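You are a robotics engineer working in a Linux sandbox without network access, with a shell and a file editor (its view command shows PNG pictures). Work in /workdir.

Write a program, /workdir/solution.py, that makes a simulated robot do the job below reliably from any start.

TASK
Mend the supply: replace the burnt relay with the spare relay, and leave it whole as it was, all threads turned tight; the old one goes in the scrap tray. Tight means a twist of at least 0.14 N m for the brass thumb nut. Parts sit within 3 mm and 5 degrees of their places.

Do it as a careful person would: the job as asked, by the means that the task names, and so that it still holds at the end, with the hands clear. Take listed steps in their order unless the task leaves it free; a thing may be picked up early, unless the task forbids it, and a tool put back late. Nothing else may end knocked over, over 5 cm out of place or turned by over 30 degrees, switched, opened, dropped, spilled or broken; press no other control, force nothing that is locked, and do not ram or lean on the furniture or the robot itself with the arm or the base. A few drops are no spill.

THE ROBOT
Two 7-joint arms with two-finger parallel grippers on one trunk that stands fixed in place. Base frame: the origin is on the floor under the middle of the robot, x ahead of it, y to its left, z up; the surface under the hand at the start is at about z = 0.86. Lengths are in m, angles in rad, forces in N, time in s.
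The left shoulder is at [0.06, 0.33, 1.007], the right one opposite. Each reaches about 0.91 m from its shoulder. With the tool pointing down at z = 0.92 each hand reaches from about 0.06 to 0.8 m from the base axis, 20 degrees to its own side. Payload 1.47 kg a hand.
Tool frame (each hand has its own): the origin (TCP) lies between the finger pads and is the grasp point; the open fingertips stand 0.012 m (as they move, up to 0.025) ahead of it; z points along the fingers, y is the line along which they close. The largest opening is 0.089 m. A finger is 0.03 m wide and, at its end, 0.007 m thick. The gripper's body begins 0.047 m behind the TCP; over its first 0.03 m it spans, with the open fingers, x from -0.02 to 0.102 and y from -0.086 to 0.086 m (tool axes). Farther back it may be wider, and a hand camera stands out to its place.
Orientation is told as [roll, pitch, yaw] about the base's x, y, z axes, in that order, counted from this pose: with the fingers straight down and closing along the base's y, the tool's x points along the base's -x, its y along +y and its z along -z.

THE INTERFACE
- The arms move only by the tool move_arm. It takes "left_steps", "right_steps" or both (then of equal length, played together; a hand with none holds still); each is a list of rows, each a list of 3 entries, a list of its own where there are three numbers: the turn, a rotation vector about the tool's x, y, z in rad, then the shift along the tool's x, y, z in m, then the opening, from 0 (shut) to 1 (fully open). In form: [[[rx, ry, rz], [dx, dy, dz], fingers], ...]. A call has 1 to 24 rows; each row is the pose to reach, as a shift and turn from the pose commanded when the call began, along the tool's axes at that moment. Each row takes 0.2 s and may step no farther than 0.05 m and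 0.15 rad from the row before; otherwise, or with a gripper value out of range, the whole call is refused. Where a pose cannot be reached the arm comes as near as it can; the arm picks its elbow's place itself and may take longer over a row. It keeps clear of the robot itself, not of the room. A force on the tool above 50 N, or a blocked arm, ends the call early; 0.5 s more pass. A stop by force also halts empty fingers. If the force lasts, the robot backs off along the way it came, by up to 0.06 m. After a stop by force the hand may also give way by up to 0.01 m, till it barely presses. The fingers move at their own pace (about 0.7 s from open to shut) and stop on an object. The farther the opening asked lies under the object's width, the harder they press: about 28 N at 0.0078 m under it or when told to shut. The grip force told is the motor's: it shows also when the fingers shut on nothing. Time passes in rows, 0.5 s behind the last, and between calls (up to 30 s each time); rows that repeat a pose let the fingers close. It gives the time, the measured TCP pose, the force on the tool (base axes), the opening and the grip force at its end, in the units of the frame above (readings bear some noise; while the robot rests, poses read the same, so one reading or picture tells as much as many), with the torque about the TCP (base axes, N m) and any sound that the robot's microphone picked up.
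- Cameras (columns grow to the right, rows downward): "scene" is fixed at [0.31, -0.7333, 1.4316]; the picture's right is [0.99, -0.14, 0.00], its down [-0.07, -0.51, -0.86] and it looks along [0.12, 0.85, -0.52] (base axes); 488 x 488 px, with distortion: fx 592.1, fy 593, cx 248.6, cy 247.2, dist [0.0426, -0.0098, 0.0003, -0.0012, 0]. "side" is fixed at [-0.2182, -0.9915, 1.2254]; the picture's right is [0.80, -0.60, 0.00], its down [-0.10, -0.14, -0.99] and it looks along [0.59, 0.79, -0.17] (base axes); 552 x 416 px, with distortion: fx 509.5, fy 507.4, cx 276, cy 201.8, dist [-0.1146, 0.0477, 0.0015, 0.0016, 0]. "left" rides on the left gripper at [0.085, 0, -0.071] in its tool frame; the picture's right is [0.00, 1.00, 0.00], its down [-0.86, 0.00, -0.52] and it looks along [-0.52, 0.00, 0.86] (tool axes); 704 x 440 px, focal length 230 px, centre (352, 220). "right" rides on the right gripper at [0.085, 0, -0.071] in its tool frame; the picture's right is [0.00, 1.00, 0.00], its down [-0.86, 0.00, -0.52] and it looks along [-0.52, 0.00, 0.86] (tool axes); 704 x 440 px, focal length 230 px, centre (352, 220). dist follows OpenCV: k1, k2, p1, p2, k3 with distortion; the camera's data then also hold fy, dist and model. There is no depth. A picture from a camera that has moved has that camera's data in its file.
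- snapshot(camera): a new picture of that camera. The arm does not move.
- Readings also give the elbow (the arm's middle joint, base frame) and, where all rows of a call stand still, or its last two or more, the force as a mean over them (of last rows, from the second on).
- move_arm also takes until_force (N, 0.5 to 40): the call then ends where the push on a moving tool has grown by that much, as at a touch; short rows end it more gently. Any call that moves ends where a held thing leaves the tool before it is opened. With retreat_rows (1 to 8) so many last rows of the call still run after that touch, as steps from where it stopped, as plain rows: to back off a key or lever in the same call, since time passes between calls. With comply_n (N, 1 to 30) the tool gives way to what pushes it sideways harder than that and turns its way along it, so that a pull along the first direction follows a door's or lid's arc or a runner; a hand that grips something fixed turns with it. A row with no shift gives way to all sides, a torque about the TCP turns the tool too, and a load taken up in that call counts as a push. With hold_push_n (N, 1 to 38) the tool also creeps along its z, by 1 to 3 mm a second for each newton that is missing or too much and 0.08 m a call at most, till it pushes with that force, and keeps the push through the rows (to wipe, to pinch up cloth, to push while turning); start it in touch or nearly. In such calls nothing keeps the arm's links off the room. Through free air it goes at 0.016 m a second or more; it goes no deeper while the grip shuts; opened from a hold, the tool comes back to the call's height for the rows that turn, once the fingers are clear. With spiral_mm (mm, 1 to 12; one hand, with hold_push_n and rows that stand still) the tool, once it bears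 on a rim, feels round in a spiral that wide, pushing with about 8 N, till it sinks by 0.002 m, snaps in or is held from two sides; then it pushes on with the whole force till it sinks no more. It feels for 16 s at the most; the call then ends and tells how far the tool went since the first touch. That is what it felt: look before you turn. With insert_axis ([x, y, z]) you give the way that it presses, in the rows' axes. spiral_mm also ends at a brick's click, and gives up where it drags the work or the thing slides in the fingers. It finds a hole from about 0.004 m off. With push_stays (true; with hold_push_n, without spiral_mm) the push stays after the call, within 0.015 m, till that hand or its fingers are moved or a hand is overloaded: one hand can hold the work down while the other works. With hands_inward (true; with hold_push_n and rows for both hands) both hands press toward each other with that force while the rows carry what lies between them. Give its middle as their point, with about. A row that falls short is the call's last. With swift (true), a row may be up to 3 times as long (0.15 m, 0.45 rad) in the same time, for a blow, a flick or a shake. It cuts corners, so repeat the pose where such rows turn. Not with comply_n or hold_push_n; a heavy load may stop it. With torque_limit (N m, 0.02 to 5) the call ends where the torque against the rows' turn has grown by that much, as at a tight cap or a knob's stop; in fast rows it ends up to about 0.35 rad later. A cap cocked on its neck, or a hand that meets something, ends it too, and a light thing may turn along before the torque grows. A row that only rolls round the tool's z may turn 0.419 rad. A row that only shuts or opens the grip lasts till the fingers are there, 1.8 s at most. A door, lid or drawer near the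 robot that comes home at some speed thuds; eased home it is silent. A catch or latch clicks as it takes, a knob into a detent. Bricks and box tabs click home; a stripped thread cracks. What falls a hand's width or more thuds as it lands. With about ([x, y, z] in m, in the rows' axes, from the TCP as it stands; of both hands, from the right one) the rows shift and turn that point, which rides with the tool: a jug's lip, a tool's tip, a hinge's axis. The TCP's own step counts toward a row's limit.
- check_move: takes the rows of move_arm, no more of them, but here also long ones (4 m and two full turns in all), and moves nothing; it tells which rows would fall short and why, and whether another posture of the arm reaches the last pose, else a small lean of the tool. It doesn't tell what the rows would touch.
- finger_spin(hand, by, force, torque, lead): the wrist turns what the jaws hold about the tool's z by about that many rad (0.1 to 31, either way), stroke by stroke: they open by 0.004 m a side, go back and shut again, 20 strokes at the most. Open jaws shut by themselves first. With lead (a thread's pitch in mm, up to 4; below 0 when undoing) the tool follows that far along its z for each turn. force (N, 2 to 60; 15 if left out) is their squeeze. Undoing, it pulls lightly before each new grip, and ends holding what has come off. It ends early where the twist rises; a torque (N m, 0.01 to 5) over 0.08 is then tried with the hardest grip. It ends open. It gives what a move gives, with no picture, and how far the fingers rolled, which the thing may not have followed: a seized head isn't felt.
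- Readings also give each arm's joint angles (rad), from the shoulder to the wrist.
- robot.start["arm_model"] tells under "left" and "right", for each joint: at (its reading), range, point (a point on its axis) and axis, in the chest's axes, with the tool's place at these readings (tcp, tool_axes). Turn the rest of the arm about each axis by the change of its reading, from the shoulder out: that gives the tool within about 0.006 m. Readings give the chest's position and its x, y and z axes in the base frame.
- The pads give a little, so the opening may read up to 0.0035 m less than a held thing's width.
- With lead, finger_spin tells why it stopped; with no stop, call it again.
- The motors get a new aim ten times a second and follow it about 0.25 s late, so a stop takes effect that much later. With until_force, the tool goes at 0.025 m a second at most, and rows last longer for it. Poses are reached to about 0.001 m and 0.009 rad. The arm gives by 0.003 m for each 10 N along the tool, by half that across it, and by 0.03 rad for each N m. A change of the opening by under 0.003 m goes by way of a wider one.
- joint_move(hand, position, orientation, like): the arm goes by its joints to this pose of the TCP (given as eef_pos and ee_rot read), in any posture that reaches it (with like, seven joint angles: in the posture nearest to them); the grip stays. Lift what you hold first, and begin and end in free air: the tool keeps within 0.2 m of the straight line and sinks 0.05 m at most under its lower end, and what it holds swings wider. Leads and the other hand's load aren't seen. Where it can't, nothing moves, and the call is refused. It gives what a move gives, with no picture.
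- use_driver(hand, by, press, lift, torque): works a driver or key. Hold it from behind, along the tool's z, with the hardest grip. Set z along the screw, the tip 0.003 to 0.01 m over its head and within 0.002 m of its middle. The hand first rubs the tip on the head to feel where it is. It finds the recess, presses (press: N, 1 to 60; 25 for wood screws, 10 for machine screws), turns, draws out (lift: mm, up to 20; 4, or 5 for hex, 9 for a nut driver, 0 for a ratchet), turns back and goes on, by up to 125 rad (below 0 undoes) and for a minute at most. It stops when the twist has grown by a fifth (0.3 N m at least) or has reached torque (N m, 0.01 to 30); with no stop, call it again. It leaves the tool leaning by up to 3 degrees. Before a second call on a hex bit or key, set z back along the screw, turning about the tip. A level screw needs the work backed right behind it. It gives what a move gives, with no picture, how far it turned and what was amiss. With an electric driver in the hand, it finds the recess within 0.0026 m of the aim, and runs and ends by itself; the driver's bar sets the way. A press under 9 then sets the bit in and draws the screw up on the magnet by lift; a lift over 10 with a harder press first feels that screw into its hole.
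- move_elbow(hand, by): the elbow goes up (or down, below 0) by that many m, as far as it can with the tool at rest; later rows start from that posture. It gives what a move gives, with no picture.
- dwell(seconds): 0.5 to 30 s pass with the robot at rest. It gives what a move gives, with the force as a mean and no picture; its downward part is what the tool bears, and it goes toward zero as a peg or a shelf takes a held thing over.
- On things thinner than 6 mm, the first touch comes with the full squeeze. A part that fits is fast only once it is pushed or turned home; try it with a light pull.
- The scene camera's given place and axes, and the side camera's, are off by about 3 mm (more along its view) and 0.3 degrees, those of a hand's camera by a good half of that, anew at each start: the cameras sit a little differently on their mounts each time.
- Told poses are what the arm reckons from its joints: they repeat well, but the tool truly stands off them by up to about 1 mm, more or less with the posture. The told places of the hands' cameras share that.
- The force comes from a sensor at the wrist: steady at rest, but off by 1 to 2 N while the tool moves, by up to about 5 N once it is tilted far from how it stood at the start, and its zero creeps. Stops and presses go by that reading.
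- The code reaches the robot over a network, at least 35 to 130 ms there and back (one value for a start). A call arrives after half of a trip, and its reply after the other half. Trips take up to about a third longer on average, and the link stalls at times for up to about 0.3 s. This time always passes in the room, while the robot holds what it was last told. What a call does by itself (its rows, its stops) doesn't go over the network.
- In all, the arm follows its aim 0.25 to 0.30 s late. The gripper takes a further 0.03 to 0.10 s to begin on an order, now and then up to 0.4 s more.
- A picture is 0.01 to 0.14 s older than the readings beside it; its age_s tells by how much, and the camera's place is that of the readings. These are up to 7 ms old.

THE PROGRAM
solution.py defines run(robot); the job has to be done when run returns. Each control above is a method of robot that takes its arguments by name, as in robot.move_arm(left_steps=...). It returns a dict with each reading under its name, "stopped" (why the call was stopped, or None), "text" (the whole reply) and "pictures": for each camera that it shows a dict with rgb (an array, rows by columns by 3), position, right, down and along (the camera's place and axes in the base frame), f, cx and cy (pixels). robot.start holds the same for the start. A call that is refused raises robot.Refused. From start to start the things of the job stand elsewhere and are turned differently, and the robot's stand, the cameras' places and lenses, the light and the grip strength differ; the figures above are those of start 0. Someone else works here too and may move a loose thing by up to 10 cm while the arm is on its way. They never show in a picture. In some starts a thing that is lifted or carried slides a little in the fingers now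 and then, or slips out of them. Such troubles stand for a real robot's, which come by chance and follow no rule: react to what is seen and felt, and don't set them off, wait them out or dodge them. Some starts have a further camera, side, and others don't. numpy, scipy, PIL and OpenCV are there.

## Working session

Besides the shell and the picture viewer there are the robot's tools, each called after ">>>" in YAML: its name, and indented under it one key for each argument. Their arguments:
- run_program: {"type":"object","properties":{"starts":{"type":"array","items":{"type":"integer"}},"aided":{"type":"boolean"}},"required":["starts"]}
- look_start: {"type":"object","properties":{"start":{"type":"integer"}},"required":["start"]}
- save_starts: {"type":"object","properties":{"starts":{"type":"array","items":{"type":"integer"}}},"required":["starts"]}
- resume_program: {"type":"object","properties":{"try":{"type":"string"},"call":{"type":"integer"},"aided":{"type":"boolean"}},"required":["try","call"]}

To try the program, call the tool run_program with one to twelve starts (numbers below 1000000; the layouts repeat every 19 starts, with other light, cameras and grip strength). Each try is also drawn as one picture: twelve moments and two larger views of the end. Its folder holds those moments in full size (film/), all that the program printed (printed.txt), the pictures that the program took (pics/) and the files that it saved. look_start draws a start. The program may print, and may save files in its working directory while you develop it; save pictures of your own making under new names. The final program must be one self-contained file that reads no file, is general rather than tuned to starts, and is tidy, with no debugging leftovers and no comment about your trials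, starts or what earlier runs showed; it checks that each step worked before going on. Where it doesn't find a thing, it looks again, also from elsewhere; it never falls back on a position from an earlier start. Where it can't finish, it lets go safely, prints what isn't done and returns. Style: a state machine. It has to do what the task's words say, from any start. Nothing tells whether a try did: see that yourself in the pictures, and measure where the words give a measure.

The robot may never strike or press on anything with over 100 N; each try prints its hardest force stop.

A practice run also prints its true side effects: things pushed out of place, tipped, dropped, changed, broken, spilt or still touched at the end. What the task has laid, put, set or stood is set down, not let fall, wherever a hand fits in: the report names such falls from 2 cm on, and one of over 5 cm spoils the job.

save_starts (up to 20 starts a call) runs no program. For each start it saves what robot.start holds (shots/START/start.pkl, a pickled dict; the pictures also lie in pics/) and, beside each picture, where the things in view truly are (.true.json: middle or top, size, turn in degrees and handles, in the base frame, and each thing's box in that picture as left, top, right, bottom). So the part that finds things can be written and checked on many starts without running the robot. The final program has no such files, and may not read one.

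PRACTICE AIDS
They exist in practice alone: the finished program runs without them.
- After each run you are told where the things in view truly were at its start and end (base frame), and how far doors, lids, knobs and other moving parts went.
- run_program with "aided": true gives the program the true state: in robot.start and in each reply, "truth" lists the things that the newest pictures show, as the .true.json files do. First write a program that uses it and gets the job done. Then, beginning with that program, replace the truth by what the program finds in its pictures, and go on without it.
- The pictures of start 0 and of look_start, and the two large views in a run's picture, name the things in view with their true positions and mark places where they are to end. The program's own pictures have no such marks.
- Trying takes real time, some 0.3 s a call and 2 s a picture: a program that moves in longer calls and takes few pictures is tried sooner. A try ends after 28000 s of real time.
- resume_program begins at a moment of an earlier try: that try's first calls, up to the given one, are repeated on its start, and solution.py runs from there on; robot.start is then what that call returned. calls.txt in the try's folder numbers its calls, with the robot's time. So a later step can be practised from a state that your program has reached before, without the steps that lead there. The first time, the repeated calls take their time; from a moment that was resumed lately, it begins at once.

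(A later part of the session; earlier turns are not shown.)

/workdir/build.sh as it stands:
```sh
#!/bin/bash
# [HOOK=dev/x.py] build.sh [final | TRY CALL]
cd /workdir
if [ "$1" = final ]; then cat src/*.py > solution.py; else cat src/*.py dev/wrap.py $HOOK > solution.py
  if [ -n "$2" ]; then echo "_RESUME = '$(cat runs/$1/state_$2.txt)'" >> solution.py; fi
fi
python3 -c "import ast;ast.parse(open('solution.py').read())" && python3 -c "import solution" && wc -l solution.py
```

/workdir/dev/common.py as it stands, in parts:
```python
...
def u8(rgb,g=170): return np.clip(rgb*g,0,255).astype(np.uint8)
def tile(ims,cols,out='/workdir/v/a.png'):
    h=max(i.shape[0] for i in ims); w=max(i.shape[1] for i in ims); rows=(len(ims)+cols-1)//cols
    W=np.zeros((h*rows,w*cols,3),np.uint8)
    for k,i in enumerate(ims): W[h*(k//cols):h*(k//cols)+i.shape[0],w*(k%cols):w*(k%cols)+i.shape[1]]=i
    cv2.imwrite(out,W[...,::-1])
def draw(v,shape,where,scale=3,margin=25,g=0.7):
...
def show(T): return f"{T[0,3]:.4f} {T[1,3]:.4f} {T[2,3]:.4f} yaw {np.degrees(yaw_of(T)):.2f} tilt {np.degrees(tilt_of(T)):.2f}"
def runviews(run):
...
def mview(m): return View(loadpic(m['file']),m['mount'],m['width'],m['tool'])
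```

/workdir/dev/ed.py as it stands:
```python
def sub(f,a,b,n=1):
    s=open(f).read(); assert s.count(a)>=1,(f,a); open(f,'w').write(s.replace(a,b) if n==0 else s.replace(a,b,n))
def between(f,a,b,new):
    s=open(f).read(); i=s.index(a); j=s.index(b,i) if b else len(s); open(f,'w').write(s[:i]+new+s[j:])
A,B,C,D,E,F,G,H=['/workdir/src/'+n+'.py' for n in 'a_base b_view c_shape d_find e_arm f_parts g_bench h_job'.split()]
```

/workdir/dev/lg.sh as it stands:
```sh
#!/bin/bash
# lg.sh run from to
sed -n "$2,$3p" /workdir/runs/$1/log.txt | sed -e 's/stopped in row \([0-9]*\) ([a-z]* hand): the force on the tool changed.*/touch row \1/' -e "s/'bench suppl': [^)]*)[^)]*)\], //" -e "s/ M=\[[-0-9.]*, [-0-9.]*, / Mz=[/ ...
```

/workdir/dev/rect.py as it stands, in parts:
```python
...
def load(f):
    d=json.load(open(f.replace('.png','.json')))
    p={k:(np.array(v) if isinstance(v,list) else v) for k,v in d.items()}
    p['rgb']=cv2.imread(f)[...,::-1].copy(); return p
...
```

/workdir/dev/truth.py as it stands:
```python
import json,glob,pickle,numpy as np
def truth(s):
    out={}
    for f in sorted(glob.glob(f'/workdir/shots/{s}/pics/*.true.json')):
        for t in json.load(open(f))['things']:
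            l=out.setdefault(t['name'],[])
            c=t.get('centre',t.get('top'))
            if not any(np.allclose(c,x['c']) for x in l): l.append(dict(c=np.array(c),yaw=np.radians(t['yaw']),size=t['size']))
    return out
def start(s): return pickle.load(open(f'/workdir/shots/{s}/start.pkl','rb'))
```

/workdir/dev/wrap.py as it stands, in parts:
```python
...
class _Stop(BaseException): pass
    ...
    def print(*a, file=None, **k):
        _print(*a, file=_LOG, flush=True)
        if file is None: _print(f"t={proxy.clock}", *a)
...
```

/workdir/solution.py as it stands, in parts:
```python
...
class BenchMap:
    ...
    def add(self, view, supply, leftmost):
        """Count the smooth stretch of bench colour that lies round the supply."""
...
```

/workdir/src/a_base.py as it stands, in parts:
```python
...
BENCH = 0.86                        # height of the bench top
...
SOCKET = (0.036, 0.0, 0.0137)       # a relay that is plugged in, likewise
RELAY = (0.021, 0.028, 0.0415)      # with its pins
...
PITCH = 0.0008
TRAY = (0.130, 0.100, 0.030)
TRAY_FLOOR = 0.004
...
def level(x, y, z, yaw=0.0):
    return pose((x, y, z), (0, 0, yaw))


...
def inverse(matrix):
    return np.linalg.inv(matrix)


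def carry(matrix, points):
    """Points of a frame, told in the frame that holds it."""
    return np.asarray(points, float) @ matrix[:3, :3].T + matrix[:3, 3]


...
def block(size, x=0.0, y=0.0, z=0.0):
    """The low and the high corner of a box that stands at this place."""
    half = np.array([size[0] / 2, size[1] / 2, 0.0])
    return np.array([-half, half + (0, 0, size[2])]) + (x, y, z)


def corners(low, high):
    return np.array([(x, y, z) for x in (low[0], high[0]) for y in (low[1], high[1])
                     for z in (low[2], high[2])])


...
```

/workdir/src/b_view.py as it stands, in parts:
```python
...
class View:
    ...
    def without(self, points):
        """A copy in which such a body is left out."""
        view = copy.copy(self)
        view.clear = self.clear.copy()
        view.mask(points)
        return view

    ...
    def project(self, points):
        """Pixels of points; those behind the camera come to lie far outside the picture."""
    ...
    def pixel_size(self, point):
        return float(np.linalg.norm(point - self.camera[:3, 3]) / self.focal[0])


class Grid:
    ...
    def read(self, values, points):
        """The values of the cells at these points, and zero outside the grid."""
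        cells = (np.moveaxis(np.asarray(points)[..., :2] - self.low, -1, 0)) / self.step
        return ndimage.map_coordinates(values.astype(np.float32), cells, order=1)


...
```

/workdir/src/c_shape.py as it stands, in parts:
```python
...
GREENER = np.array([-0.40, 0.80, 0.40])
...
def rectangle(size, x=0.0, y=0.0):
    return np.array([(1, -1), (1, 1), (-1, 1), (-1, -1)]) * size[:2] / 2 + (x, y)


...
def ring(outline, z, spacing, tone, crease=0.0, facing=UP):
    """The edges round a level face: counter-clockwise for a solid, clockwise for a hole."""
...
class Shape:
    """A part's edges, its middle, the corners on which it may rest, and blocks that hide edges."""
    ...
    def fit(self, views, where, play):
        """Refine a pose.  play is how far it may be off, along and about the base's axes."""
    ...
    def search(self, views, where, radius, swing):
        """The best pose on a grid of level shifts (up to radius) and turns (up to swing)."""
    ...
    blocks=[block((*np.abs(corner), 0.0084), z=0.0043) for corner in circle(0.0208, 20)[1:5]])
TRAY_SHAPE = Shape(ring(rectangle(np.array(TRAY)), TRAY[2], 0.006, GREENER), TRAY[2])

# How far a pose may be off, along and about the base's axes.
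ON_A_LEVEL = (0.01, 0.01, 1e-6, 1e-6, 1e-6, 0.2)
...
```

```bash
cd /workdir && n=$(grep -n "tray has moved" runs/034_start44/log.txt | head -1 | cut -d: -f1); dev/lg.sh 034_start44 $((n-10)) $((n+48)) 330
```

```text
=== SCRAP_RELAY burnt relay t=269.3 call 164
  165 t=270.3 move_ r {n: 2, rz: 0.0, d: [0.1, -0.1, -49.2], o: 0.0} p=[0.5544, -0.1385, 0.9996] r=[-0.002, 0.002, -0.447] F=[0.4, 0.1, -0.1] Mz=[0.0] w=0.0208 g=27.7
  166 t=271.4 joint r {} p=[0.5481, -0.0033, 1.0] r=[-0.002, 0.0, -0.208] F=[0.4, 0.4, -0.3] Mz=[0.0] w=0.0208 g=27.7
  167 t=272.9 joint r {} p=[0.5407, 0.1306, 0.9999] r=[-0.005, -0.002, -0.007] F=[0.0, 0.0, -0.1] Mz=[0.0] w=0.0208 g=27.5
  169 t=274.0 SNAP#15 right truth {spare relay: [([0.607, -0.345, 0.881], 156.0, 0)], brass thumb: [([0.455, -0.014, 0.866], 98.0, 0), ([0.55, -0.527, 0.866], -143.0, 0)], burnt relay: [([0.549, 0.13, 0.974], -90.0, 0)], scrap tray: [([0.549, 0.13, 0.875], -90.0, 0)]}
    near THE_TRAY from [0.5494 0.1300 0.8600 yaw 90.76 tilt 0.00] -> NONE
  170 t=274.0 SNAP#16 scene truth {spare relay: [([0.607, -0.345, 0.881], 156.0, 0)], brass thumb: [([0.455, -0.014, 0.866], 98.0, 0), ([0.55, -0.527, 0.866], -143.0, 0)], burnt relay: [([0.549, 0.13, 0.974], -90.0, 0)], scrap tray: [([0.549, 0.13, 0.875], -90.0, 0)]}
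  171 t=276.3 joint r {} p=[0.5129, 0.0962, 1.0995] r=[0.003, 0.002, 0.215] F=[0.1, 0.2, 0.0] Mz=[0.0] w=0.0208 g=27.3
  173 t=277.3 SNAP#17 right truth {spare relay: [([0.607, -0.345, 0.881], 156.0, 0)], brass thumb: [([0.455, -0.014, 0.866], 98.0, 0), ([0.55, -0.527, 0.866], -143.0, 0)], burnt relay: [([0.521, 0.098, 1.073], -78.0, 0)], scrap tray: [([0.549, 0.13, 0.875], -90.0, 0)]}
    search scrap tray -> [0.5483 0.1310 0.8600 yaw 90.28 tilt 0.00]
SCRAP_RELAY: the tray has moved.
=== SCRAP_RELAY burnt relay t=277.3 call 173
  174 t=278.8 joint r {} p=[0.5405, 0.1308, 0.9996] r=[-0.002, -0.002, -0.005] F=[0.6, 0.0, 0.3] Mz=[-0.01] w=0.0208 g=27.7
  176 t=279.8 SNAP#18 right truth {spare relay: [([0.607, -0.345, 0.881], 156.0, 0)], brass thumb: [([0.455, -0.014, 0.866], 98.0, 0), ([0.55, -0.527, 0.866], -143.0, 0)], burnt relay: [([0.548, 0.131, 0.973], -90.0, 0)], scrap tray: [([0.549, 0.13, 0.875], -90.0, 0)]}
    near THE_TRAY from [0.5483 0.1310 0.8600 yaw 90.28 tilt 0.00] -> NONE
  177 t=279.8 SNAP#19 scene truth {spare relay: [([0.607, -0.345, 0.881], 156.0, 0)], brass thumb: [([0.455, -0.014, 0.866], 98.0, 0), ([0.55, -0.527, 0.866], -143.0, 0)], burnt relay: [([0.548, 0.131, 0.973], -90.0, 0)], scrap tray: [([0.549, 0.13, 0.875], -90.0, 0)]}
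  178 t=281.5 joint r {} p=[0.5119, 0.0967, 1.1] r=[0.004, 0.002, 0.216] F=[0.1, 0.0, -0.1] Mz=[0.01] w=0.0208 g=27.7
  180 t=282.6 SNAP#20 right truth {spare relay: [([0.607, -0.345, 0.881], 156.0, 0)], brass thumb: [([0.455, -0.014, 0.866], 98.0, 0), ([0.55, -0.527, 0.866], -143.0, 0)], burnt relay: [([0.52, 0.098, 1.073], -78.0, 0)], scrap tray: [([0.549, 0.13, 0.875], -90.0, 0)]}
    search scrap tray -> [0.5481 0.1310 0.8600 yaw 90.28 tilt 0.00]
SCRAP_RELAY: the tray has moved.
=== SCRAP_RELAY burnt relay t=282.6 call 180
  181 t=284.8 joint r {} p=[0.5391, 0.1308, 1.0002] r=[0.0, 0.0, -0.004] F=[0.0, 0.0, 0.0] Mz=[0.0] w=0.0208 g=28.5
  183 t=285.9 SNAP#21 right truth {spare relay: [([0.607, -0.345, 0.881], 156.0, 0)], brass thumb: [([0.455, -0.014, 0.866], 98.0, 0), ([0.55, -0.527, 0.866], -143.0, 0)], burnt relay: [([0.547, 0.131, 0.974], -90.0, 0)], scrap tray: [([0.549, 0.13, 0.875], -90.0, 0)]}
    near THE_TRAY from [0.5481 0.1310 0.8600 yaw 90.28 tilt 0.00] -> [0.5481 0.1298 0.8600 yaw 89.99 tilt 0.00] s=0.51 n=40 d=0.59
  184 t=290.0 move_ r {until_force: 5.0, n: 17, rz: 0.0, d: [-0.4, -0.9, 81.5], o: 0.0} p=[0.5399, 0.1304, 0.9186] r=[0.0, 0.0, -0.004] F=[0.1, 0.3, 0.0] Mz=[0.0] w=0.0208 g=27.6
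  185 t=292.3 move_ r {until_force: 3.0, n: 14, rz: 0.0, d: [0.0, 0.0, 20.0], o: 0.0} p=[0.5402, 0.1304, 0.9108] r=[0.0, 0.0, -0.004] F=[0.0, 0.2, 1.1] Mz=[0.0] w=0.0208 g=27.8
      > touch row 9
  186 t=293.3 move_ r {n: 1, rz: 0.0, d: [0.0, 0.0, 0.0], o: 34.8} p=[0.5402, 0.1304, 0.9107] r=[0.0, 0.002, -0.004] F=[0.1, 0.1, 0.4] Mz=[0.0] w=0.0349 g=0.1
  187 t=294.4 move_ r {n: 3, rz: 0.0, d: [0.1, 0.0, -74.3], o: 34.8} p=[0.5396, 0.1302, 0.9846] r=[-0.002, 0.004, -0.004] F=[0.4, 0.2, 0.4] Mz=[-0.01] w=0.0349 g=0.1
  189 t=295.5 SNAP#22 right truth {spare relay: [([0.607, -0.345, 0.881], 156.0, 0)], brass thumb: [([0.455, -0.014, 0.866], 98.0, 0), ([0.55, -0.527, 0.866], -143.0, 0)], burnt relay: [([0.548, 0.13, 0.885], -90.0, 0)], scrap tray: [([0.549, 0.13, 0.875], -90.0, 0)]}
=== PLUG_SPARE spare relay t=295.5 call 189
    grasp spare relay right [0.0000 0.0000 0.0470 yaw -0.00 tilt 0.00] clear 83.7
  190 t=296.6 move_ r {n: 1, rz: 0.0, d: [0.0, 0.0, 0.0], o: np.float64(42.0)} p=[0.5396, 0.1301, 0.9851] r=[-0.002, 0.002, -0.004] F=[0.1, 0.2, 0.4] Mz=[0.0] w=0.0419 g=0.0
  191 t=297.9 joint r {} p=[0.5578, 0.0112, 0.9859] r=[0.0, 0.0, -0.08] F=[0.1, -0.2, 0.5] Mz=[0.0] w=0.0419 g=0.1
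  192 t=298.9 joint r {} p=[0.5757, -0.1082, 0.9863] r=[-0.002, -0.001, -0.19] F=[0.0, -0.1, 0.3] Mz=[0.0] w=0.0419 g=0.1
  193 t=300.7 joint r {} p=[0.594, -0.2255, 0.9849] r=[0.002, 0.002, -0.321] F=[0.2, 0.4, 0.5] Mz=[0.0] w=0.0419 g=0.2
  194 t=301.7 joint r {} p=[0.6121, -0.3442, 0.9849] r=[-0.002, 0.0, -0.452] F=[0.0, 0.1, 0.0] Mz=[-0.01] w=0.0419 g=0.1
  196 t=302.8 SNAP#23 right truth {spare relay: [([0.607, -0.345, 0.881], 156.0, 0)], brass thumb: [([0.455, -0.014, 0.866], 98.0, 0), ([0.55, -0.527, 0.866], -143.0, 0)], burnt relay: [([0.548, 0.13, 0.885], -90.0, 0)], orange deso: [([0.885, -0.634, 0.874], -82.0, 0)]}
    near THE_SPARE from [0.6119 -0.3445 0.8600 yaw -25.90 tilt 0.00] -> [0.6080 -0.3454 0.8600 yaw -26.41 tilt 0.00] s=0.82 n=56 d=0.23
  197 t=303.7 move_ r {n: 1, rz: 0.011, d: [3.2, -3.1, 0.0], o: np.float64(42.0)} p=[0.6073, -0.3456, 0.9842] r=[0.005, 0.002, -0.459] F=[0.2, 0.3, 0.3] Mz=[0.0] w=0.0419 g=0.1
  198 t=305.4 move_ r {until_force: 6.0, n: 6, rz: 0.002, d: [-0.6, 0.4, 27.2], o: np.float64(42.0)} p=[0.6083, -0.3452, 0.9578] r=[-0.004, 0.0, -0.469] F=[0.2, 0.1, 0.1] Mz=[0.0] w=0.0419 g=0.0
  200 t=306.5 SNAP#24 right truth {spare relay: [([0.607, -0.345, 0.881], 156.0, 0)], brass thumb: [([0.455, -0.014, 0.866], 98.0, 0), ([0.55, -0.527, 0.866], -143.0, 0)], burnt relay: [([0.548, 0.13, 0.885], -90.0, 0)], orange deso: [([0.885, -0.634, 0.874], -82.0, 0)]}
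    near THE_SPARE from [0.6080 -0.3454 0.8600 yaw -26.41 tilt 0.00] -> [0.6084 -0.3448 0.8600 yaw -21.77 tilt 0.00] s=0.92 n=56 d=0.20
  201 t=309.2 move_ r {until_force: 6.0, n: 10, rz: -0.088, d: [0.2, 0.6, 46.0], o: np.float64(42.0)} p=[0.6089, -0.3448, 0.9113] r=[0.0, 0.0, -0.377] F=[0.1, 0.1, 0.4] Mz=[0.0] w=0.0419 g=0.0
  202 t=310.0 move_ r {n: 1, rz: 0.003, d: [0.4, -0.2, 0.3], o: np.float64(42.0)} p=[0.608, -0.3445, 0.9117] r=[0.0, -0.002, -0.377] F=[0.3, 0.3, 0.3] Mz=[0.0] w=0.0419 g=0.2
  203 t=310.8 move_ r {n: 1, rz: 0.003, d: [-0.5, -0.2, 2.7], o: np.float64(42.0)} p=[0.6086, -0.3447, 0.9089] r=[0.0, -0.002, -0.377] F=[0.2, 0.1, 0.2] Mz=[-0.01] w=0.0419 g=0.0
  204 t=311.5 move_ r {n: 1, rz: 0.003, d: [0.1, -0.2, 1.9], o: np.float64(42.0)} p=[0.608, -0.3458, 0.9067] r=[0.0, -0.002, -0.387] F=[0.2, 0.3, 0.2] Mz=[0.0] w=0.0419 g=0.1
  205 t=312.3 move_ r {n: 1, rz: -0.007, d: [-0.0, 1.1, -0.3], o: np.float64(42.0)} p=[0.609, -0.3446, 0.9079] r=[0.0, 0.007, -0.379] F=[0.4, 0.3, 0.4] Mz=[-0.01] w=0.0419 g=0.0
  206 t=313.4 move_ r {n: 1, rz: 0.0, d: [0.0, 0.0, 0.0], o: 0.0} p=[0.6085, -0.3445, 0.9069] r=[0.0, 0.005, -0.379] F=[0.3, 0.2, 0.5] Mz=[0.0] w=0.0 g=20.7
  207 t=314.8 move_ r {n: 1, rz: 0.0, d: [0.0, 0.0, 0.0], o: np.float64(42.0)} p=[0.6085, -0.3445, 0.9069] r=[0.0, 0.005, -0.379] F=[0.1, 0.1, 0.6] Mz=[0.0] w=0.0416 g=0.1
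  208 t=316.0 move_ r {n: 3, rz: -0.0, d: [0.4, 0.0, -78.1], o: np.float64(42.0)} p=[0.6083, -0.3444, 0.9848] r=[0.0, 0.005, -0.379] F=[0.0, -0.1, 0.0] Mz=[0.0] w=0.0416 g=0.1
PLUG_SPARE: the fingers did not close on the spare relay.
=== RECOVER spare relay t=316.0 call 208
  209 t=316.0 SNAP#25 scene truth {spare relay: [([0.641, -0.384, 0.881], 165.0, 0)], brass thumb: [([0.455, -0.014, 0.866], 98.0, 0), ([0.55, -0.527, 0.866], -143.0, 0)], burnt relay: [([0.548, 0.13, 0.885], -90.0, 0)], orange deso: [([0.885, -0.634, 0.874], -82.0, 0)]}
  210 t=317.2 joint r {} p=[0.6081, -0.3447, 1.0999] r=[0.003, -0.002, -0.567] F=[0.2, -0.1, 0.2] Mz=[0.0] w=0.0416 g=0.1
  212 t=318.2 SNAP#26 right truth {spare relay: [([0.641, -0.384, 0.881], 165.0, 0)], brass thumb: [([0.455, -0.014, 0.866], 98.0, 0), ([0.55, -0.527, 0.866], -143.0, 0)], burnt relay: [([0.548, 0.13, 0.885], -90.0, 0)]}
  213 t=319.3 move_ r {n: 1, rz: 0.0, d: [0.0, 0.0, 0.0], o: 35.0} p=[0.6082, -0.3448, 1.1] r=[0.003, 0.0, -0.567] F=[0.1, 0.3, 0.4] Mz=[-0.01] w=0.0349 g=0.1
  214 t=320.4 joint r {} p=[0.6287, -0.3662, 1.0044] r=[0.0, 0.002, -0.932] F=[0.3, 0.2, 0.3] Mz=[-0.01] w=0.0349 g=0.1
  216 t=321.5 SNAP#27 right truth {spare relay: [([0.641, -0.384, 0.881], 165.0, 0)], brass thumb: [([0.455, -0.014, 0.866], 98.0, 0), ([0.55, -0.527, 0.866], -143.0, 0)], burnt relay: [([0.548, 0.13, 0.885], -90.0, 0)], orange deso: [([0.885, -0.634, 0.874], -82.0, 0)]}
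```

```bash
cd /workdir && cat > dev/t_tray.py <<'EOF'
exec(open('/workdir/dev/common.py').read())
ms=[m for m in runviews('034_start44') if m['state']=='SCRAP_RELAY']
ims=[]
for m in ms[:1]+ms[1:2]+ms[-2:]:
    v=mview(m); w=level(0.5485,0.13,BENCH,math.pi/2)
    if m['load']:
        low,high=block(np.array(RELAY)+0.004,z=-0.002); v=v.without(carry(m['tool']@inverse(m['grasp']),corners(low,high)))
    f=TRAY_SHAPE.fit([v],TRAY_SHAPE.search([v],w,0.015,0.3),ON_A_LEVEL); print(show(f.pose),f[1:])
    ims.append(draw(v,TRAY_SHAPE,f.pose,2))
tile(ims,2)
EOF
python3 dev/t_tray.py; grep -h "near THE_TRAY" runs/03[34]*/log.txt | sed 's/.*->//' | sed 's/.*\] //' | sort | head -20
```

```text
0.5481 0.1296 0.8600 yaw 90.18 tilt 0.00 (np.float64(0.49215102538235256), np.float64(40.000000001), 0.0006086779346547558)
0.5483 0.1310 0.8600 yaw 90.41 tilt 0.00 (np.float64(0.8559589294807575), np.float64(56.000000001), 0.0003705534087692183)
0.5481 0.1298 0.8600 yaw 89.98 tilt 0.00 (np.float64(0.5090519938028325), np.float64(40.000000001), 0.0005888946182967557)
0.5482 0.1299 0.8600 yaw 90.21 tilt 0.00 (np.float64(0.5853530457760666), np.float64(44.000000001), 0.00038663528081811873)
 NONE
 NONE
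s=0.51 n=40 d=0.59
s=0.56 n=47 d=0.39
s=0.60 n=47 d=0.36
s=0.61 n=36 d=0.31
s=0.68 n=50 d=0.24
s=0.69 n=46 d=0.27
s=0.69 n=47 d=0.26
s=0.71 n=38 d=0.32
s=0.71 n=46 d=0.27
s=0.71 n=47 d=0.26
s=0.72 n=46 d=0.26
s=0.75 n=51 d=0.39
s=0.76 n=39 d=0.29
s=0.76 n=49 d=0.40
s=0.77 n=44 d=0.27
s=0.78 n=39 d=0.29
s=0.78 n=39 d=0.32
s=0.79 n=38 d=0.32
```

View /workdir/v/a.png

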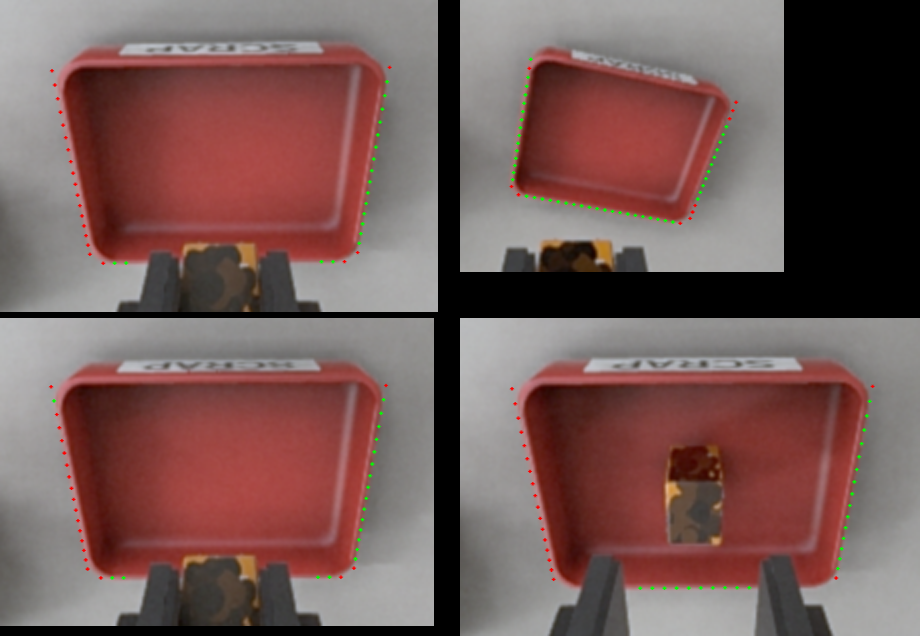

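```bash
cd /workdir && cat > dev/t_tray2.py <<'EOF'
exec(open('/workdir/dev/common.py').read())
data=[]
for d in sorted(glob.glob('/workdir/runs/03[34]*')):
    for m in runviews(os.path.basename(d)):
        if m['state'] in('SCRAP_RELAY','INSPECT') and m['mount'] is not None and 'scrap tray' in m['truth']:
            c,yaw,_=m['truth']['scrap tray'][0]
            if math.dist(c[:2],m['tool'][:2,3])<0.05:
                v=mview(m)
                if m['load']:
                    low,high=block(np.array(RELAY)+0.004,z=-0.002); v=v.without(carry(m['tool']@inverse(m['grasp']),corners(low,high)))
                data.append((v,level(c[0],c[1],BENCH,math.radians(yaw))))
print(len(data))
def shape(L,W,H,cut=0.012):
    e=ring(rectangle(np.array((L,W))),H,0.006,GREENER)
    return Shape([x for x in e if min(L/2-abs(x.point[0]),W/2-abs(x.point[1]))>-1 and (L/2-abs(x.point[0]))+(W/2-abs(x.point[1]))>cut],H)
for L,W,H in [(0.13,0.1,0.03),(0.129,0.099,0.03),(0.128,0.098,0.03),(0.13,0.1,0.029),(0.13,0.1,0.028),(0.129,0.099,0.029),(0.128,0.098,0.029)]:
    s=shape(L,W,H); r=np.array([s.fit([v],s.search([v],w,0.004,0.03),ON_A_LEVEL).support for v,w in data])
    print(L,W,H,np.round(np.percentile(r,[0,10,50,90]),2),flush=True)
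EOF
python3 dev/t_tray2.py
```

```text
80
0.13 0.1 0.03 [0.54 0.71 0.92 1.  ]
0.129 0.099 0.03 [0.81 0.97 1.   1.  ]
0.128 0.098 0.03 [0.66 0.84 1.   1.  ]
0.13 0.1 0.029 [0.71 0.92 1.   1.  ]
0.13 0.1 0.028 [0.83 0.96 1.   1.  ]
0.129 0.099 0.029 [0.8  0.92 1.   1.  ]
0.128 0.098 0.029 [0.6  0.67 0.95 1.  ]
```

```bash
cd /workdir && python3 - <<'EOF'
exec(open('dev/ed.py').read())
sub(A,'TRAY = (0.130, 0.100, 0.030)','TRAY = (0.129, 0.099, 0.030)')
sub(C,'''TRAY_SHAPE = Shape(ring(rectangle(np.array(TRAY)), TRAY[2], 0.006, GREENER), TRAY[2])
''','''TRAY_SHAPE = Shape(     # its rim, but for the rounded corners
    [edge for edge in ring(rectangle(np.array(TRAY)), TRAY[2], 0.006, GREENER)
     if np.abs(edge.point[:2]).sum() < (TRAY[0] + TRAY[1]) / 2 - 0.012], TRAY[2])
''')
EOF
grep -n "===\|near THE_CO\|near THE_CA" runs/034_start45/log.txt | sed 's/from .*->//' | cut -c1-130
```

```text
1:=== SURVEY None t=0 call 0
20:    near THE_COVER  [0.5696 -0.0192 0.9237 yaw 105.74 tilt 0.05] s=0.95 n=115 d=0.21
22:=== UNDO_NUT nut t=30.1 call 18
26:    near THE_COVER  [0.5697 -0.0195 0.9239 yaw 105.72 tilt 0.08] s=0.99 n=78 d=0.14
67:=== PARK_NUT nut t=111.7 call 62
79:=== UNDO_NUT nut t=126.1 call 71
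84:    near THE_COVER  [0.5692 -0.0193 0.9241 yaw 105.68 tilt 0.12] s=1.00 n=78 d=0.14
127:=== PARK_NUT nut t=213.8 call 118
139:=== LIFT_COVER cover t=227.8 call 127
145:    near THE_COVER  [0.5692 -0.0192 0.9242 yaw 105.67 tilt 0.01] s=1.00 n=70 d=0.18
152:=== PARK_COVER cover t=241.3 call 138
158:    near THE_COVER  [0.5199 -0.3031 0.9546 yaw 138.27 tilt 1.23] s=0.82 n=69 d=0.15
166:    near THE_COVER  [0.5168 -0.3014 0.8600 yaw 138.92 tilt 0.00] s=1.00 n=125 d=0.20
167:=== FIND_SOCKET None t=257.5 call 149
172:    near THE_CASE  [0.5696 -0.0200 0.8596 yaw 105.57 tilt 0.25] s=0.99 n=190 d=0.10
173:=== PULL_RELAY burnt relay t=263.2 call 154
195:    near THE_CASE  [0.5679 -0.0187 0.8598 yaw -74.42 tilt 0.19] s=0.94 n=145 d=0.08
206:=== SCRAP_RELAY burnt relay t=316.6 call 187
218:=== PLUG_SPARE spare relay t=333.7 call 198
242:    near THE_CASE  [0.5678 -0.0192 0.8597 yaw -75.52 tilt 0.35] s=0.98 n=132 d=0.08
258:    near THE_CASE  [0.5676 -0.0192 0.8595 yaw -75.51 tilt 0.37] s=0.93 n=143 d=0.08
261:=== FIT_COVER cover t=391.9 call 233
267:    near THE_COVER  [0.5168 -0.3014 0.8600 yaw 138.87 tilt 0.00] s=1.00 n=125 d=0.20
270:    near THE_COVER  [0.5166 -0.3012 0.8600 yaw 138.88 tilt 0.00] s=1.00 n=81 d=0.18
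280:    near THE_CASE  [0.5678 -0.0191 0.8593 yaw -75.59 tilt 0.44] s=0.97 n=101 d=0.14
284:    near THE_COVER  [0.5676 -0.0186 0.9554 yaw 104.35 tilt 0.12] s=0.92 n=71 d=0.15
295:    near THE_COVER  [0.5676 -0.0192 0.9243 yaw -75.57 tilt 0.27] s=1.00 n=70 d=0.18
296:=== START_NUT nut t=430.0 call 264
315:    near THE_COVER  [0.5681 -0.0196 0.9240 yaw -75.63 tilt 0.06] s=0.97 n=78 d=0.14
332:=== TIGHTEN_NUT nut t=473.8 call 295
337:    near THE_COVER  [0.5679 -0.0194 0.9242 yaw -75.71 tilt 0.01] s=0.95 n=78 d=0.14
392:    near THE_COVER  [0.5680 -0.0197 0.9241 yaw -75.72 tilt 0.13] s=0.97 n=78 d=0.14
396:=== START_NUT nut t=584.5 call 351
416:    near THE_COVER  [0.5679 -0.0191 0.9239 yaw -75.73 tilt 0.01] s=0.99 n=78 d=0.14
437:=== TIGHTEN_NUT nut t=650.9 call 385
442:    near THE_COVER  [0.5669 -0.0200 0.9239 yaw -76.48 tilt 0.03] s=0.99 n=78 d=0.15
495:    near THE_COVER  [0.5669 -0.0202 0.9242 yaw -76.49 tilt 0.07] s=0.99 n=78 d=0.15
499:=== INSPECT None t=759.2 call 439
```

```bash
cd /workdir && dev/lg.sh 034_start45 194 205 200; echo ...; dev/lg.sh 034_start45 416 442 220
```

```text
  178 t=301.9 SNAP#18 left truth {spare relay: [([0.6, -0.184, 0.881], 15.0, 0)], brass thumb: [([0.422, -0.078, 0.866], 91.0, 0), ([0.405, 0.018, 0.866], -137.0, 0)], burnt relay: [([0.579, -0.055, 0
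    near THE_CASE from [0.5696 -0.0200 0.8596 yaw -74.43 tilt 0.25] -> [0.5679 -0.0187 0.8598 yaw -74.42 tilt 0.19] s=0.94 n=145 d=0.08
  179 t=303.3 move_ l {n: 2, rz: 0.004, d: [-34.4, -1.5, -0.0], o: np.float64(42.0)} p=[0.5773, -0.0532, 1.0098] r=[-0.003, 0.003, -1.304] F=[0.0, -0.1, 0.0] Mz=[0.0] w=0.0415 g=0.1
  180 t=307.4 move_ l {until_force: 6.0, n: 17, rz: -0.005, d: [-0.5, 0.4, 84.1], o: np.float64(42.0)} p=[0.5771, -0.054, 0.9256] r=[0.004, -0.002, -1.304] F=[-0.3, -0.2, 0.0] Mz=[0.0] w=0.0415 g=0.1
  181 t=308.3 move_ l {n: 1, rz: -0.005, d: [0.5, 0.5, 0.9], o: np.float64(42.0)} p=[0.5783, -0.0533, 0.9246] r=[0.003, -0.002, -1.295] F=[0.1, 0.0, 0.0] Mz=[0.0] w=0.0415 g=0.0
  182 t=309.1 move_ l {n: 1, rz: 0.004, d: [0.2, -0.8, 1.9], o: np.float64(42.0)} p=[0.5769, -0.0532, 0.9225] r=[-0.005, 0.003, -1.295] F=[0.3, -0.3, 0.0] Mz=[0.01] w=0.0415 g=0.0
  183 t=310.0 move_ l {n: 1, rz: 0.004, d: [-0.3, 0.5, 1.8], o: np.float64(42.0)} p=[0.5784, -0.0537, 0.9212] r=[0.004, -0.004, -1.304] F=[0.6, 0.1, -0.3] Mz=[0.0] w=0.0415 g=0.1
  184 t=310.9 move_ l {n: 1, rz: -0.005, d: [0.6, -0.8, 0.5], o: np.float64(42.0)} p=[0.5767, -0.0533, 0.9204] r=[-0.003, 0.002, -1.295] F=[-0.1, -0.2, 0.1] Mz=[0.0] w=0.0415 g=0.0
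  185 t=311.9 move_ l {n: 1, rz: 0.004, d: [-0.3, 0.7, -0.3], o: np.float64(42.0)} p=[0.5777, -0.0534, 0.9211] r=[-0.003, 0.002, -1.295] F=[-0.3, 0.0, -0.1] Mz=[0.0] w=0.0415 g=0.0
  186 t=313.0 move_ l {n: 1, rz: 0.0, d: [0.0, 0.0, 0.0], o: 0.0} p=[0.5786, -0.053, 0.9215] r=[-0.002, 0.002, -1.293] F=[2.2, 0.0, 0.1] Mz=[0.01] w=0.0281 g=28.4
  187 t=316.6 move_ l {n: 15, rz: -0.0, d: [0.1, -0.1, -30.0], o: 0.0} p=[0.5776, -0.0532, 0.9514] r=[-0.004, 0.002, -1.295] F=[-0.1, 0.0, -0.5] Mz=[0.0] w=0.0281 g=28.3
      > heard: pop
...
    near THE_COVER from [0.5680 -0.0197 0.9241 yaw -75.72 tilt 0.13] -> [0.5679 -0.0191 0.9239 yaw -75.73 tilt 0.01] s=0.99 n=78 d=0.14
  371 t=613.8 move_ r {until_force: 6.0, n: 3, rz: 0.0, d: [1.1, 0.1, 10.5], o: 0.0} p=[0.5887, -0.1024, 0.9743] r=[0.0, -0.003, -1.318] F=[0.2, -0.1, -0.3] Mz=[0.01] w=0.0211 g=27.8
  372 t=614.6 move_ r {n: 1, rz: 0.0, d: [0.1, 0.3, 1.0], o: 0.0} p=[0.589, -0.1011, 0.9736] r=[0.002, -0.002, -1.318] F=[0.3, 0.2, -0.1] Mz=[0.0] w=0.0211 g=27.8
  373 t=615.5 move_ r {n: 1, rz: 0.0, d: [-1.1, -0.3, 2.3], o: 0.0} p=[0.5897, -0.1027, 0.9712] r=[0.002, -0.002, -1.318] F=[0.4, -0.1, -0.3] Mz=[0.0] w=0.0211 g=28.3
  374 t=616.4 move_ r {n: 1, rz: 0.0, d: [0.6, -0.6, 1.9], o: 0.0} p=[0.5888, -0.1022, 0.9693] r=[0.002, -0.002, -1.318] F=[0.0, 0.0, -0.1] Mz=[0.01] w=0.0211 g=27.3
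  375 t=619.0 move_ r {until_force: 3.0, n: 14, rz: -0.0, d: [0.0, -0.0, 20.0], o: 0.0} p=[0.5884, -0.1032, 0.9579] r=[0.0, -0.003, -1.318] F=[0.6, -0.3, 0.1] Mz=[0.0] w=0.0211 g=28.0
      > touch row 10
  376 t=620.8 move_ r {until_force: 3.0, n: 6, rz: 0.0, d: [-3.0, -0.0, 0.0], o: 0.0} p=[0.5883, -0.1034, 0.9578] r=[0.004, 0.004, -1.316] F=[-1.3, 1.8, 0.0] Mz=[0.0] w=0.0211 g=28.4
  377 t=623.5 move_ r {until_force: 3.0, n: 7, rz: 0.002, d: [3.2, 0.2, -0.1], o: 0.0} p=[0.5884, -0.1032, 0.9578] r=[-0.002, -0.003, -1.325] F=[-0.3, -0.4, -0.2] Mz=[0.02] w=0.0211 g=27.8
      > touch row 7
  378 t=624.3 move_ r {n: 1, rz: -0.007, d: [-0.0, -0.0, -0.1], o: 0.0} p=[0.5884, -0.1032, 0.9578] r=[-0.003, -0.003, -1.316] F=[0.9, 0.2, -2.2] Mz=[-0.01] w=0.0211 g=28.0
  379 t=641.6 move_ r {hold_push_n: 4.0, spiral_mm: 4.0, n: 2, rz: 0.0, d: [0.0, 0.0, 0.0], o: 0.0} p=[0.5866, -0.1042, 0.9569] r=[-0.002, -0.009, -1.321] F=[-7.0, -3.1, 7.0] Mz=[0.0] w=0.0211 g=28.0
      > the right tool went since the first touch: [-0.0019, -0.001, -0.0008]
  380 t=643.7 move_ r {until_force: 3.0, n: 6, rz: 0.0, d: [-3.0, -0.0, 0.0], o: 0.0} p=[0.5866, -0.1042, 0.9569] r=[-0.002, -0.007, -1.318] F=[0.2, 0.0, 0.8] Mz=[0.02] w=0.0211 g=28.1
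      > touch row 6
  381 t=645.0 move_ r {until_force: 3.0, n: 6, rz: 0.003, d: [3.0, 0.0, -0.0], o: 0.0} p=[0.5866, -0.1042, 0.9569] r=[-0.002, -0.007, -1.318] F=[0.2, -0.5, 0.6] Mz=[0.0] w=0.0211 g=27.7
      > touch row 3
  382 t=645.8 move_ r {n: 1, rz: 0.003, d: [-0.0, -0.0, 0.0], o: 0.0} p=[0.5866, -0.1042, 0.9569] r=[-0.002, -0.007, -1.318] F=[0.0, -0.3, 0.5] Mz=[0.01] w=0.0211 g=28.0
  383 t=646.7 move_ r {n: 1, rz: 0.0, d: [0.0, 0.0, 0.0], o: 0.0} p=[0.5866, -0.1042, 0.9569] r=[-0.002, -0.007, -1.318] F=[-0.2, -0.2, 0.5] Mz=[0.0] w=0.0211 g=27.6
  384 t=649.9 move_ r {hold_push_n: 4.0, n: 10, rz: -2.265, d: [0.0, 0.0, 0.5], o: 0.0} p=[0.5865, -0.1031, 0.9562] r=[-0.004, 0.007, 0.942] F=[0.6, 1.2, 3.0] Mz=[0.04] w=0.0211 g=28.0
  385 t=650.9 move_ r {n: 1, rz: 0.0, d: [0.0, 0.0, 0.0], o: 34.0} p=[0.5863, -0.1041, 0.953] r=[-0.005, 0.007, 0.941] F=[0.3, -0.1, 0.4] Mz=[0.02] w=0.0343 g=0.2
=== TIGHTEN_NUT nut t=650.9 call 385
  386 t=651.9 move_ r {n: 1, rz: 0.0, d: [0.0, 0.0, 0.0], o: 34.0} p=[0.5863, -0.1041, 0.9531] r=[-0.005, 0.007, 0.941] F=[0.2, -0.1, 0.3] Mz=[0.02] w=0.0343 g=0.1
  387 t=652.9 move_ r {n: 2, rz: 0.0, d: [0.2, -0.0, -31.9], o: 34.0} p=[0.5864, -0.1041, 0.9854] r=[-0.005, 0.007, 0.941] F=[0.1, 0.0, -0.2] Mz=[0.01] w=0.0343 g=0.0
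  388 t=658.1 joint r {} p=[0.5894, -0.1029, 0.9853] r=[0.0, -0.003, -1.32] F=[0.0, -0.2, 0.2] Mz=[0.01] w=0.0343 g=0.1
  390 t=659.2 SNAP#38 right truth {spare relay: [([0.575, -0.055, 0.894], 103.0, 1)], brass thumb: [([0.546, 0.063, 0.933], 142.0, 0), ([0.587, -0.104, 0.938], -82.0, 0)], burnt relay: [([0.498, 0.18, 0.885], -45.0, 0)],
    near THE_COVER from [0.5679 -0.0191 0.9239 yaw -75.73 tilt 0.01] -> [0.5669 -0.0200 0.9239 yaw -76.48 tilt 0.03] s=0.99 n=78 d=0.15
```

```bash
cd /workdir && python3 - <<'EOF'
import glob,re,ast,json
for d in sorted(glob.glob('runs/0[23]*')):
    try: L=open(d+'/log.txt').read().strip().split('\n')
    except: continue
    if not L[-1].startswith('END') or 'mended' not in L[-2]: continue
    t=ast.literal_eval(L[-1][L[-1].index('{'):])
    try:
        c=t['bench supply case'][0][1]; v=t['supply cover'][0][1]; s=t['spare relay'][0][1]
        w=lambda a:round((a+180)%360-180)
        print(d[5:],w(v-c),w(s-c),end=' | ')
    except Exception as e: pass
EOF
echo; python3 - <<'EOF'
import pickle
for s in range(19):
    st=pickle.load(open(f'/workdir/shots/{s}/start.pkl','rb'))
    print(s,{k:st[k] for k in st if 'chest' in k and 'pos' in k},end=' ')
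EOF
cat shots/0/pics/*scene.true.json | head -c 1500
```

```text
023_start12 0 -180 | 023_start14 0 -180 | 023_start5 0 0 | 026_start11 0 -179 | 027_start21 0 -1 | 027_start22 0 -180 | 027_start25 1 -180 | 027_start26 0 -180 | 027_start27 -1 -180 | 029_start29 1 -179 | 029_start32 0 0 | 030_start28 0 -180 | 031_start34 0 0 | 032_start35 0 0 | 033_start17 0 0 | 033_start18 0 0 | 033_start19 1 -179 | 033_start24 1 -180 | 033_start30 0 0 | 033_start31 0 -180 | 033_start33 0 -180 | 034_start38 0 -180 | 034_start39 0 0 | 034_start40 1 0 | 034_start41 0 -180 | 034_start43 0 0 | 034_start44 0 0 | 034_start45 -1 179 | 034_start46 0 -180 | 034_start47 0 -180 | 034_start48 0 179 | 034_start49 0 179 | 
0 {'chest position': [-0.0, -0.0002, 1.0069]} 1 {'chest position': [0.0001, 0.0001, 1.0069]} 2 {'chest position': [0.0001, 0.0, 1.007]} 3 {'chest position': [0.0, -0.0, 1.0068]} 4 {'chest position': [0.0001, -0.0001, 1.007]} 5 {'chest position': [-0.0002, -0.0002, 1.0069]} 6 {'chest position': [0.0, 0.0, 1.0069]} 7 {'chest position': [0.0, 0.0002, 1.0071]} 8 {'chest position': [0.0, 0.0, 1.0071]} 9 {'chest position': [-0.0001, -0.0001, 1.007]} 10 {'chest position': [0.0, 0.0, 1.007]} 11 {'chest position': [-0.0002, 0.0, 1.0071]} 12 {'chest position': [0.0001, -0.0001, 1.0071]} 13 {'chest position': [-0.0001, -0.0001, 1.0071]} 14 {'chest position': [-0.0001, -0.0, 1.0069]} 15 {'chest position': [-0.0001, -0.0, 1.0071]} 16 {'chest position': [-0.0, 0.0001, 1.0071]} 17 {'chest position': [-0.0001, 0.0001, 1.0069]} 18 {'chest position': [-0.0001, -0.0, 1.007]} {"time_s": 0.0, "things": [{"name": "bench supply case", "centre": [0.492, -0.072, 0.898], "size": [0.2, 0.136, 0.077], "yaw": -112.0, "tilt": 0, "foot_top_z": [0.86, 0.937], "box": [249, 280, 362, 393]}, {"name": "supply cover",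 "centre": [0.499, -0.075, 0.935], "size": [0.2, 0.12, 0.023], "yaw": -112.0, "tilt": 0, "foot_top_z": [0.924, 0.947], "box": [258, 261, 363, 358]}, {"name": "spare relay", "centre": [0.47, -0.222, 0.881], "size": [0.021, 0.028, 0.042], "yaw": 164.0, "tilt": 0, "foot_top_z": [0.86, 0.901], "box": [307, 385, 327, 424]}, {"name": "brass thumb nut", "centre": [0.531, 0.005, 0.933], "size": [0.022, 0.022, 0.013], "yaw": -112.0, "tilt": 0, "foot_top_z": [0.927, 0.94], "box": [315, 259, 330, 273]}, {"name": "brass thumb nut", "centre": [0.467, -0.155, 0.933], "size": [0.022, 0.022, 0.013], "yaw": -112.0, "tilt": 0, "foot_top_z": [0.927, 0.94], "box": [296, 329, 314, 346]}, {"name": "scrap", "top": [0.399, 0.13, 0.864], "size": [0.124, 0.094], "yaw": -90.0}, {"name": "scrap tray", "centre": [0.399, 0.13, 0.875], "size": [0.13, 0.1, 0.03], "yaw": -90.0, "tilt": 0, "foot_top_z": [0.86, 0.89], "box": [197, 234, 262, 290]}, {"name": "supply leaflet", "centre": [0.746, 0.048, 0.993], "size": [0.42, 0.193, 0.265], "yaw": -91.0, "tilt": 0, "foot_top_z": [0.86, 1.125], "box": [349, 87, 497, 372]}]}
```

```bash
cd /workdir && cat > dev/t_look.py <<'EOF'
exec(open('/workdir/dev/common.py').read())
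ims=[]
def crop(v,p,r=0.03,S=260):
    c=v.project(np.array(p)); n=r/v.pixel_size(np.array(p))
    M=np.array([[S/(2*n),0,S/2-c[0]*S/(2*n)],[0,S/(2*n),S/2-c[1]*S/(2*n)]])
    return cv2.warpAffine(u8(np.maximum(v.rgb,0)**0.7),M,(S,S),flags=cv2.INTER_CUBIC)
for run in ['034_start44','033_start17','033_start19','033_start31']:
    ms=runviews(run); k=0
    for m in ms:
        if m['state']=='RECOVER' and m['part']=='spare relay' and m['tool'][2,3]<1.02 and k<4:
            ims.append(crop(mview(m),m['truth']['spare relay'][0][0])); k+=1
    while len(ims)%6!=4: ims.append(ims[-1]*0)
    ms2=[m for m in ms if m['state']=='PLUG_SPARE' and m['load']]
    m=ms2[-1]; ims.append(crop(mview(m),carry(m['supply'],SOCKET)))
    m=[m for m in ms if m['state']=='PLUG_SPARE'][-1]; ims.append(crop(mview(m),carry(m['supply'],(0.036,0,0.04))))
tile(ims,6)
EOF
python3 dev/t_look.py
```

```text
(no output)
```

View /workdir/v/a.png

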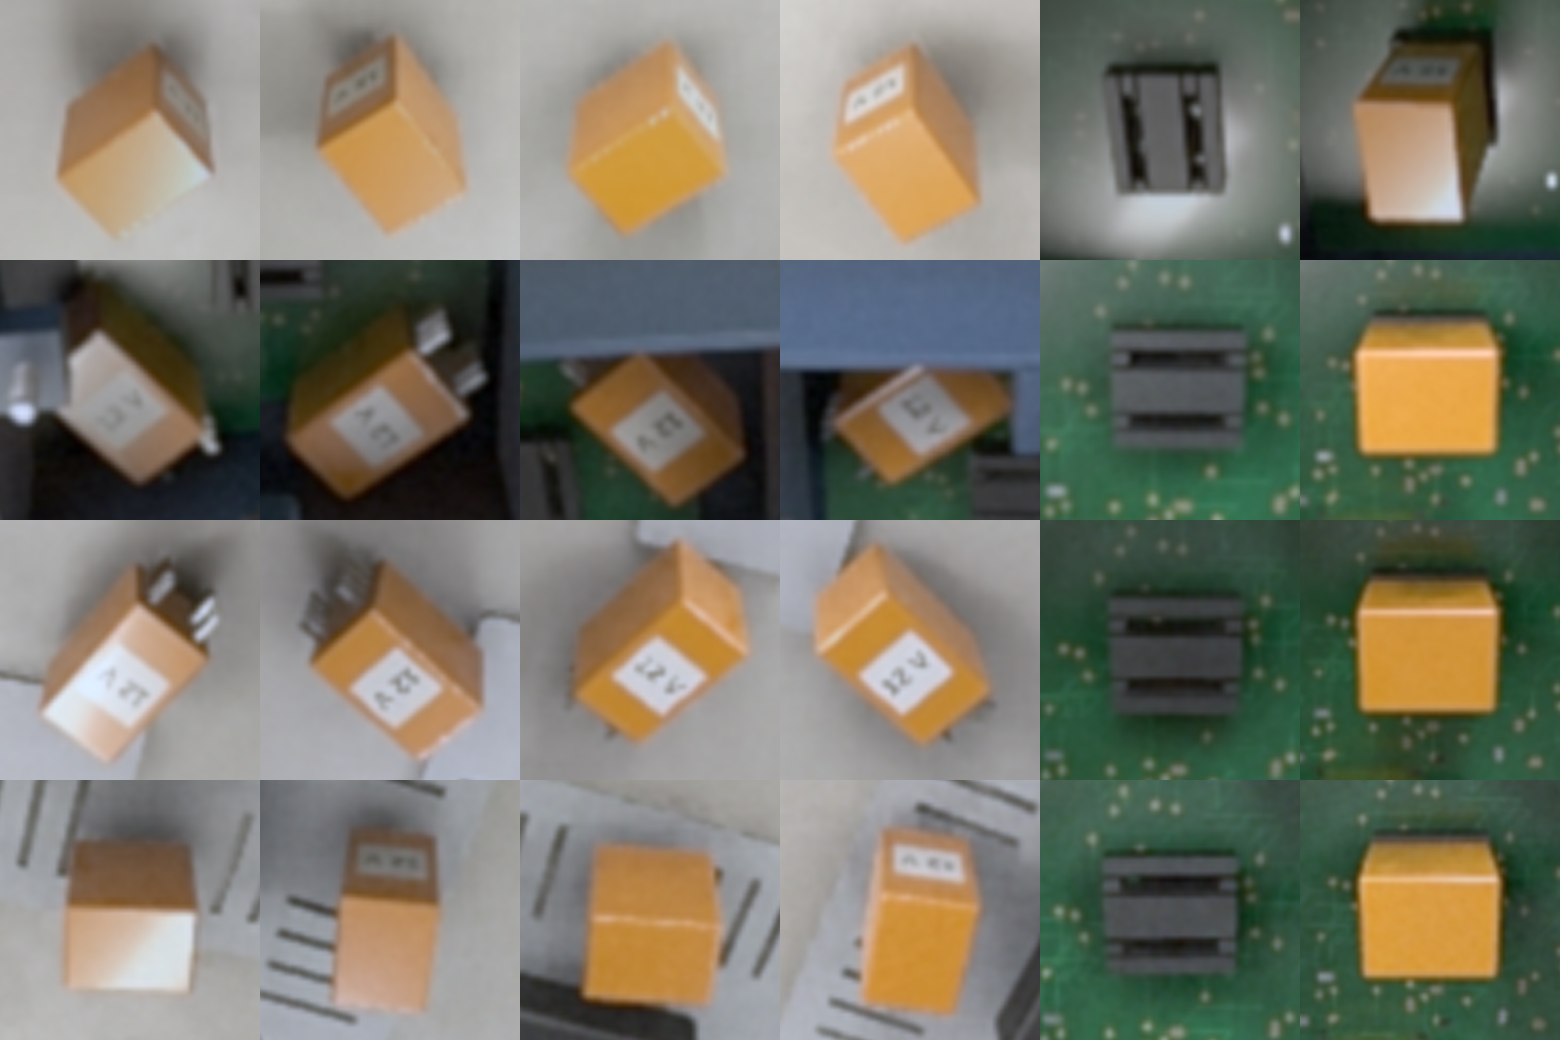

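```bash
cd /workdir && ./build.sh final && cp solution.py /tmp/final.py && awk 'length>100{print FILENAME":"FNR": "length}' src/*.py | wc -l && awk 'length>104{print FILENAME":"FNR": "length}' src/*.py; python3 - <<'EOF'
import ast,re,collections
s=open('/tmp/final.py').read(); t=ast.parse(s)
words=collections.Counter(re.findall(r'[A-Za-z_][A-Za-z_0-9]*',s))
defs=set()
for n in ast.walk(t):
    if isinstance(n,(ast.FunctionDef,ast.ClassDef)): defs.add(n.name)
    if isinstance(n,ast.Name) and isinstance(n.ctx,ast.Store): defs.add(n.id)
    if isinstance(n,ast.Attribute) and isinstance(n.ctx,ast.Store): defs.add(n.attr)
    if isinstance(n,ast.alias): defs.add(n.asname or n.name)
loads=collections.Counter()
for n in ast.walk(t):
    if isinstance(n,ast.Name) and isinstance(n.ctx,ast.Load): loads[n.id]+=1
    if isinstance(n,ast.Attribute) and isinstance(n.ctx,ast.Load): loads[n.attr]+=1
print('never loaded',[d for d in defs if not loads[d]])
# unused args/locals
for f in ast.walk(t):
    if isinstance(f,ast.FunctionDef):
        used={n.id for n in ast.walk(f) if isinstance(n,ast.Name) and isinstance(n.ctx,ast.Load)}
        st={n.id for n in ast.walk(f) if isinstance(n,ast.Name) and isinstance(n.ctx,ast.Store)}|{a.arg for a in f.args.args}
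        u=st-used-{'_','self'}
        if u: print(f.name,u)
L=s.split('\n')
for i,l in enumerate(L):
    if l.startswith('# ---'):
        k=0
        while L[i-1-k]=='': k+=1
        print(i,k,l[-25:],len(l))
EOF
grep -n "#" /tmp/final.py | grep -iv "^[0-9]*:# ---" | cut -c1-150 | grep -i "start\|trial\|run\|try\|debug"
```

```text
2029 solution.py
30
src/c_shape.py:171: 105
src/c_shape.py:247: 105
src/d_find.py:161: 106
src/d_find.py:178: 106
src/d_find.py:181: 105
src/d_find.py:193: 105
src/d_find.py:194: 107
src/h_job.py:71: 106
src/h_job.py:412: 105
never loaded ['start_nut', 'pull_relay', '_', 'tighten_nut', 'undo_nut', 'lift_cover', 'inspect', 'find_socket', 'park_cover', 'fit_cover', 'turn_up', 'scrap_relay', 'survey', 'recover', 'plug_spare', 'park_nut']
20 1 ------------------- sizes 78
45 2 ------------------- poses 78
130 2 ---------------- pictures 78
257 2 ------------- edge models 78
514 1 ----------- finding parts 78
759 2 -------------------- arms 78
1008 2 ------------------- parts 78
1179 2 ----------- the workbench 78
1611 2 ----------------- the job 78
1616:THREAD_START = 0.005        # how high a nut sits over its seat before its thread takes
```

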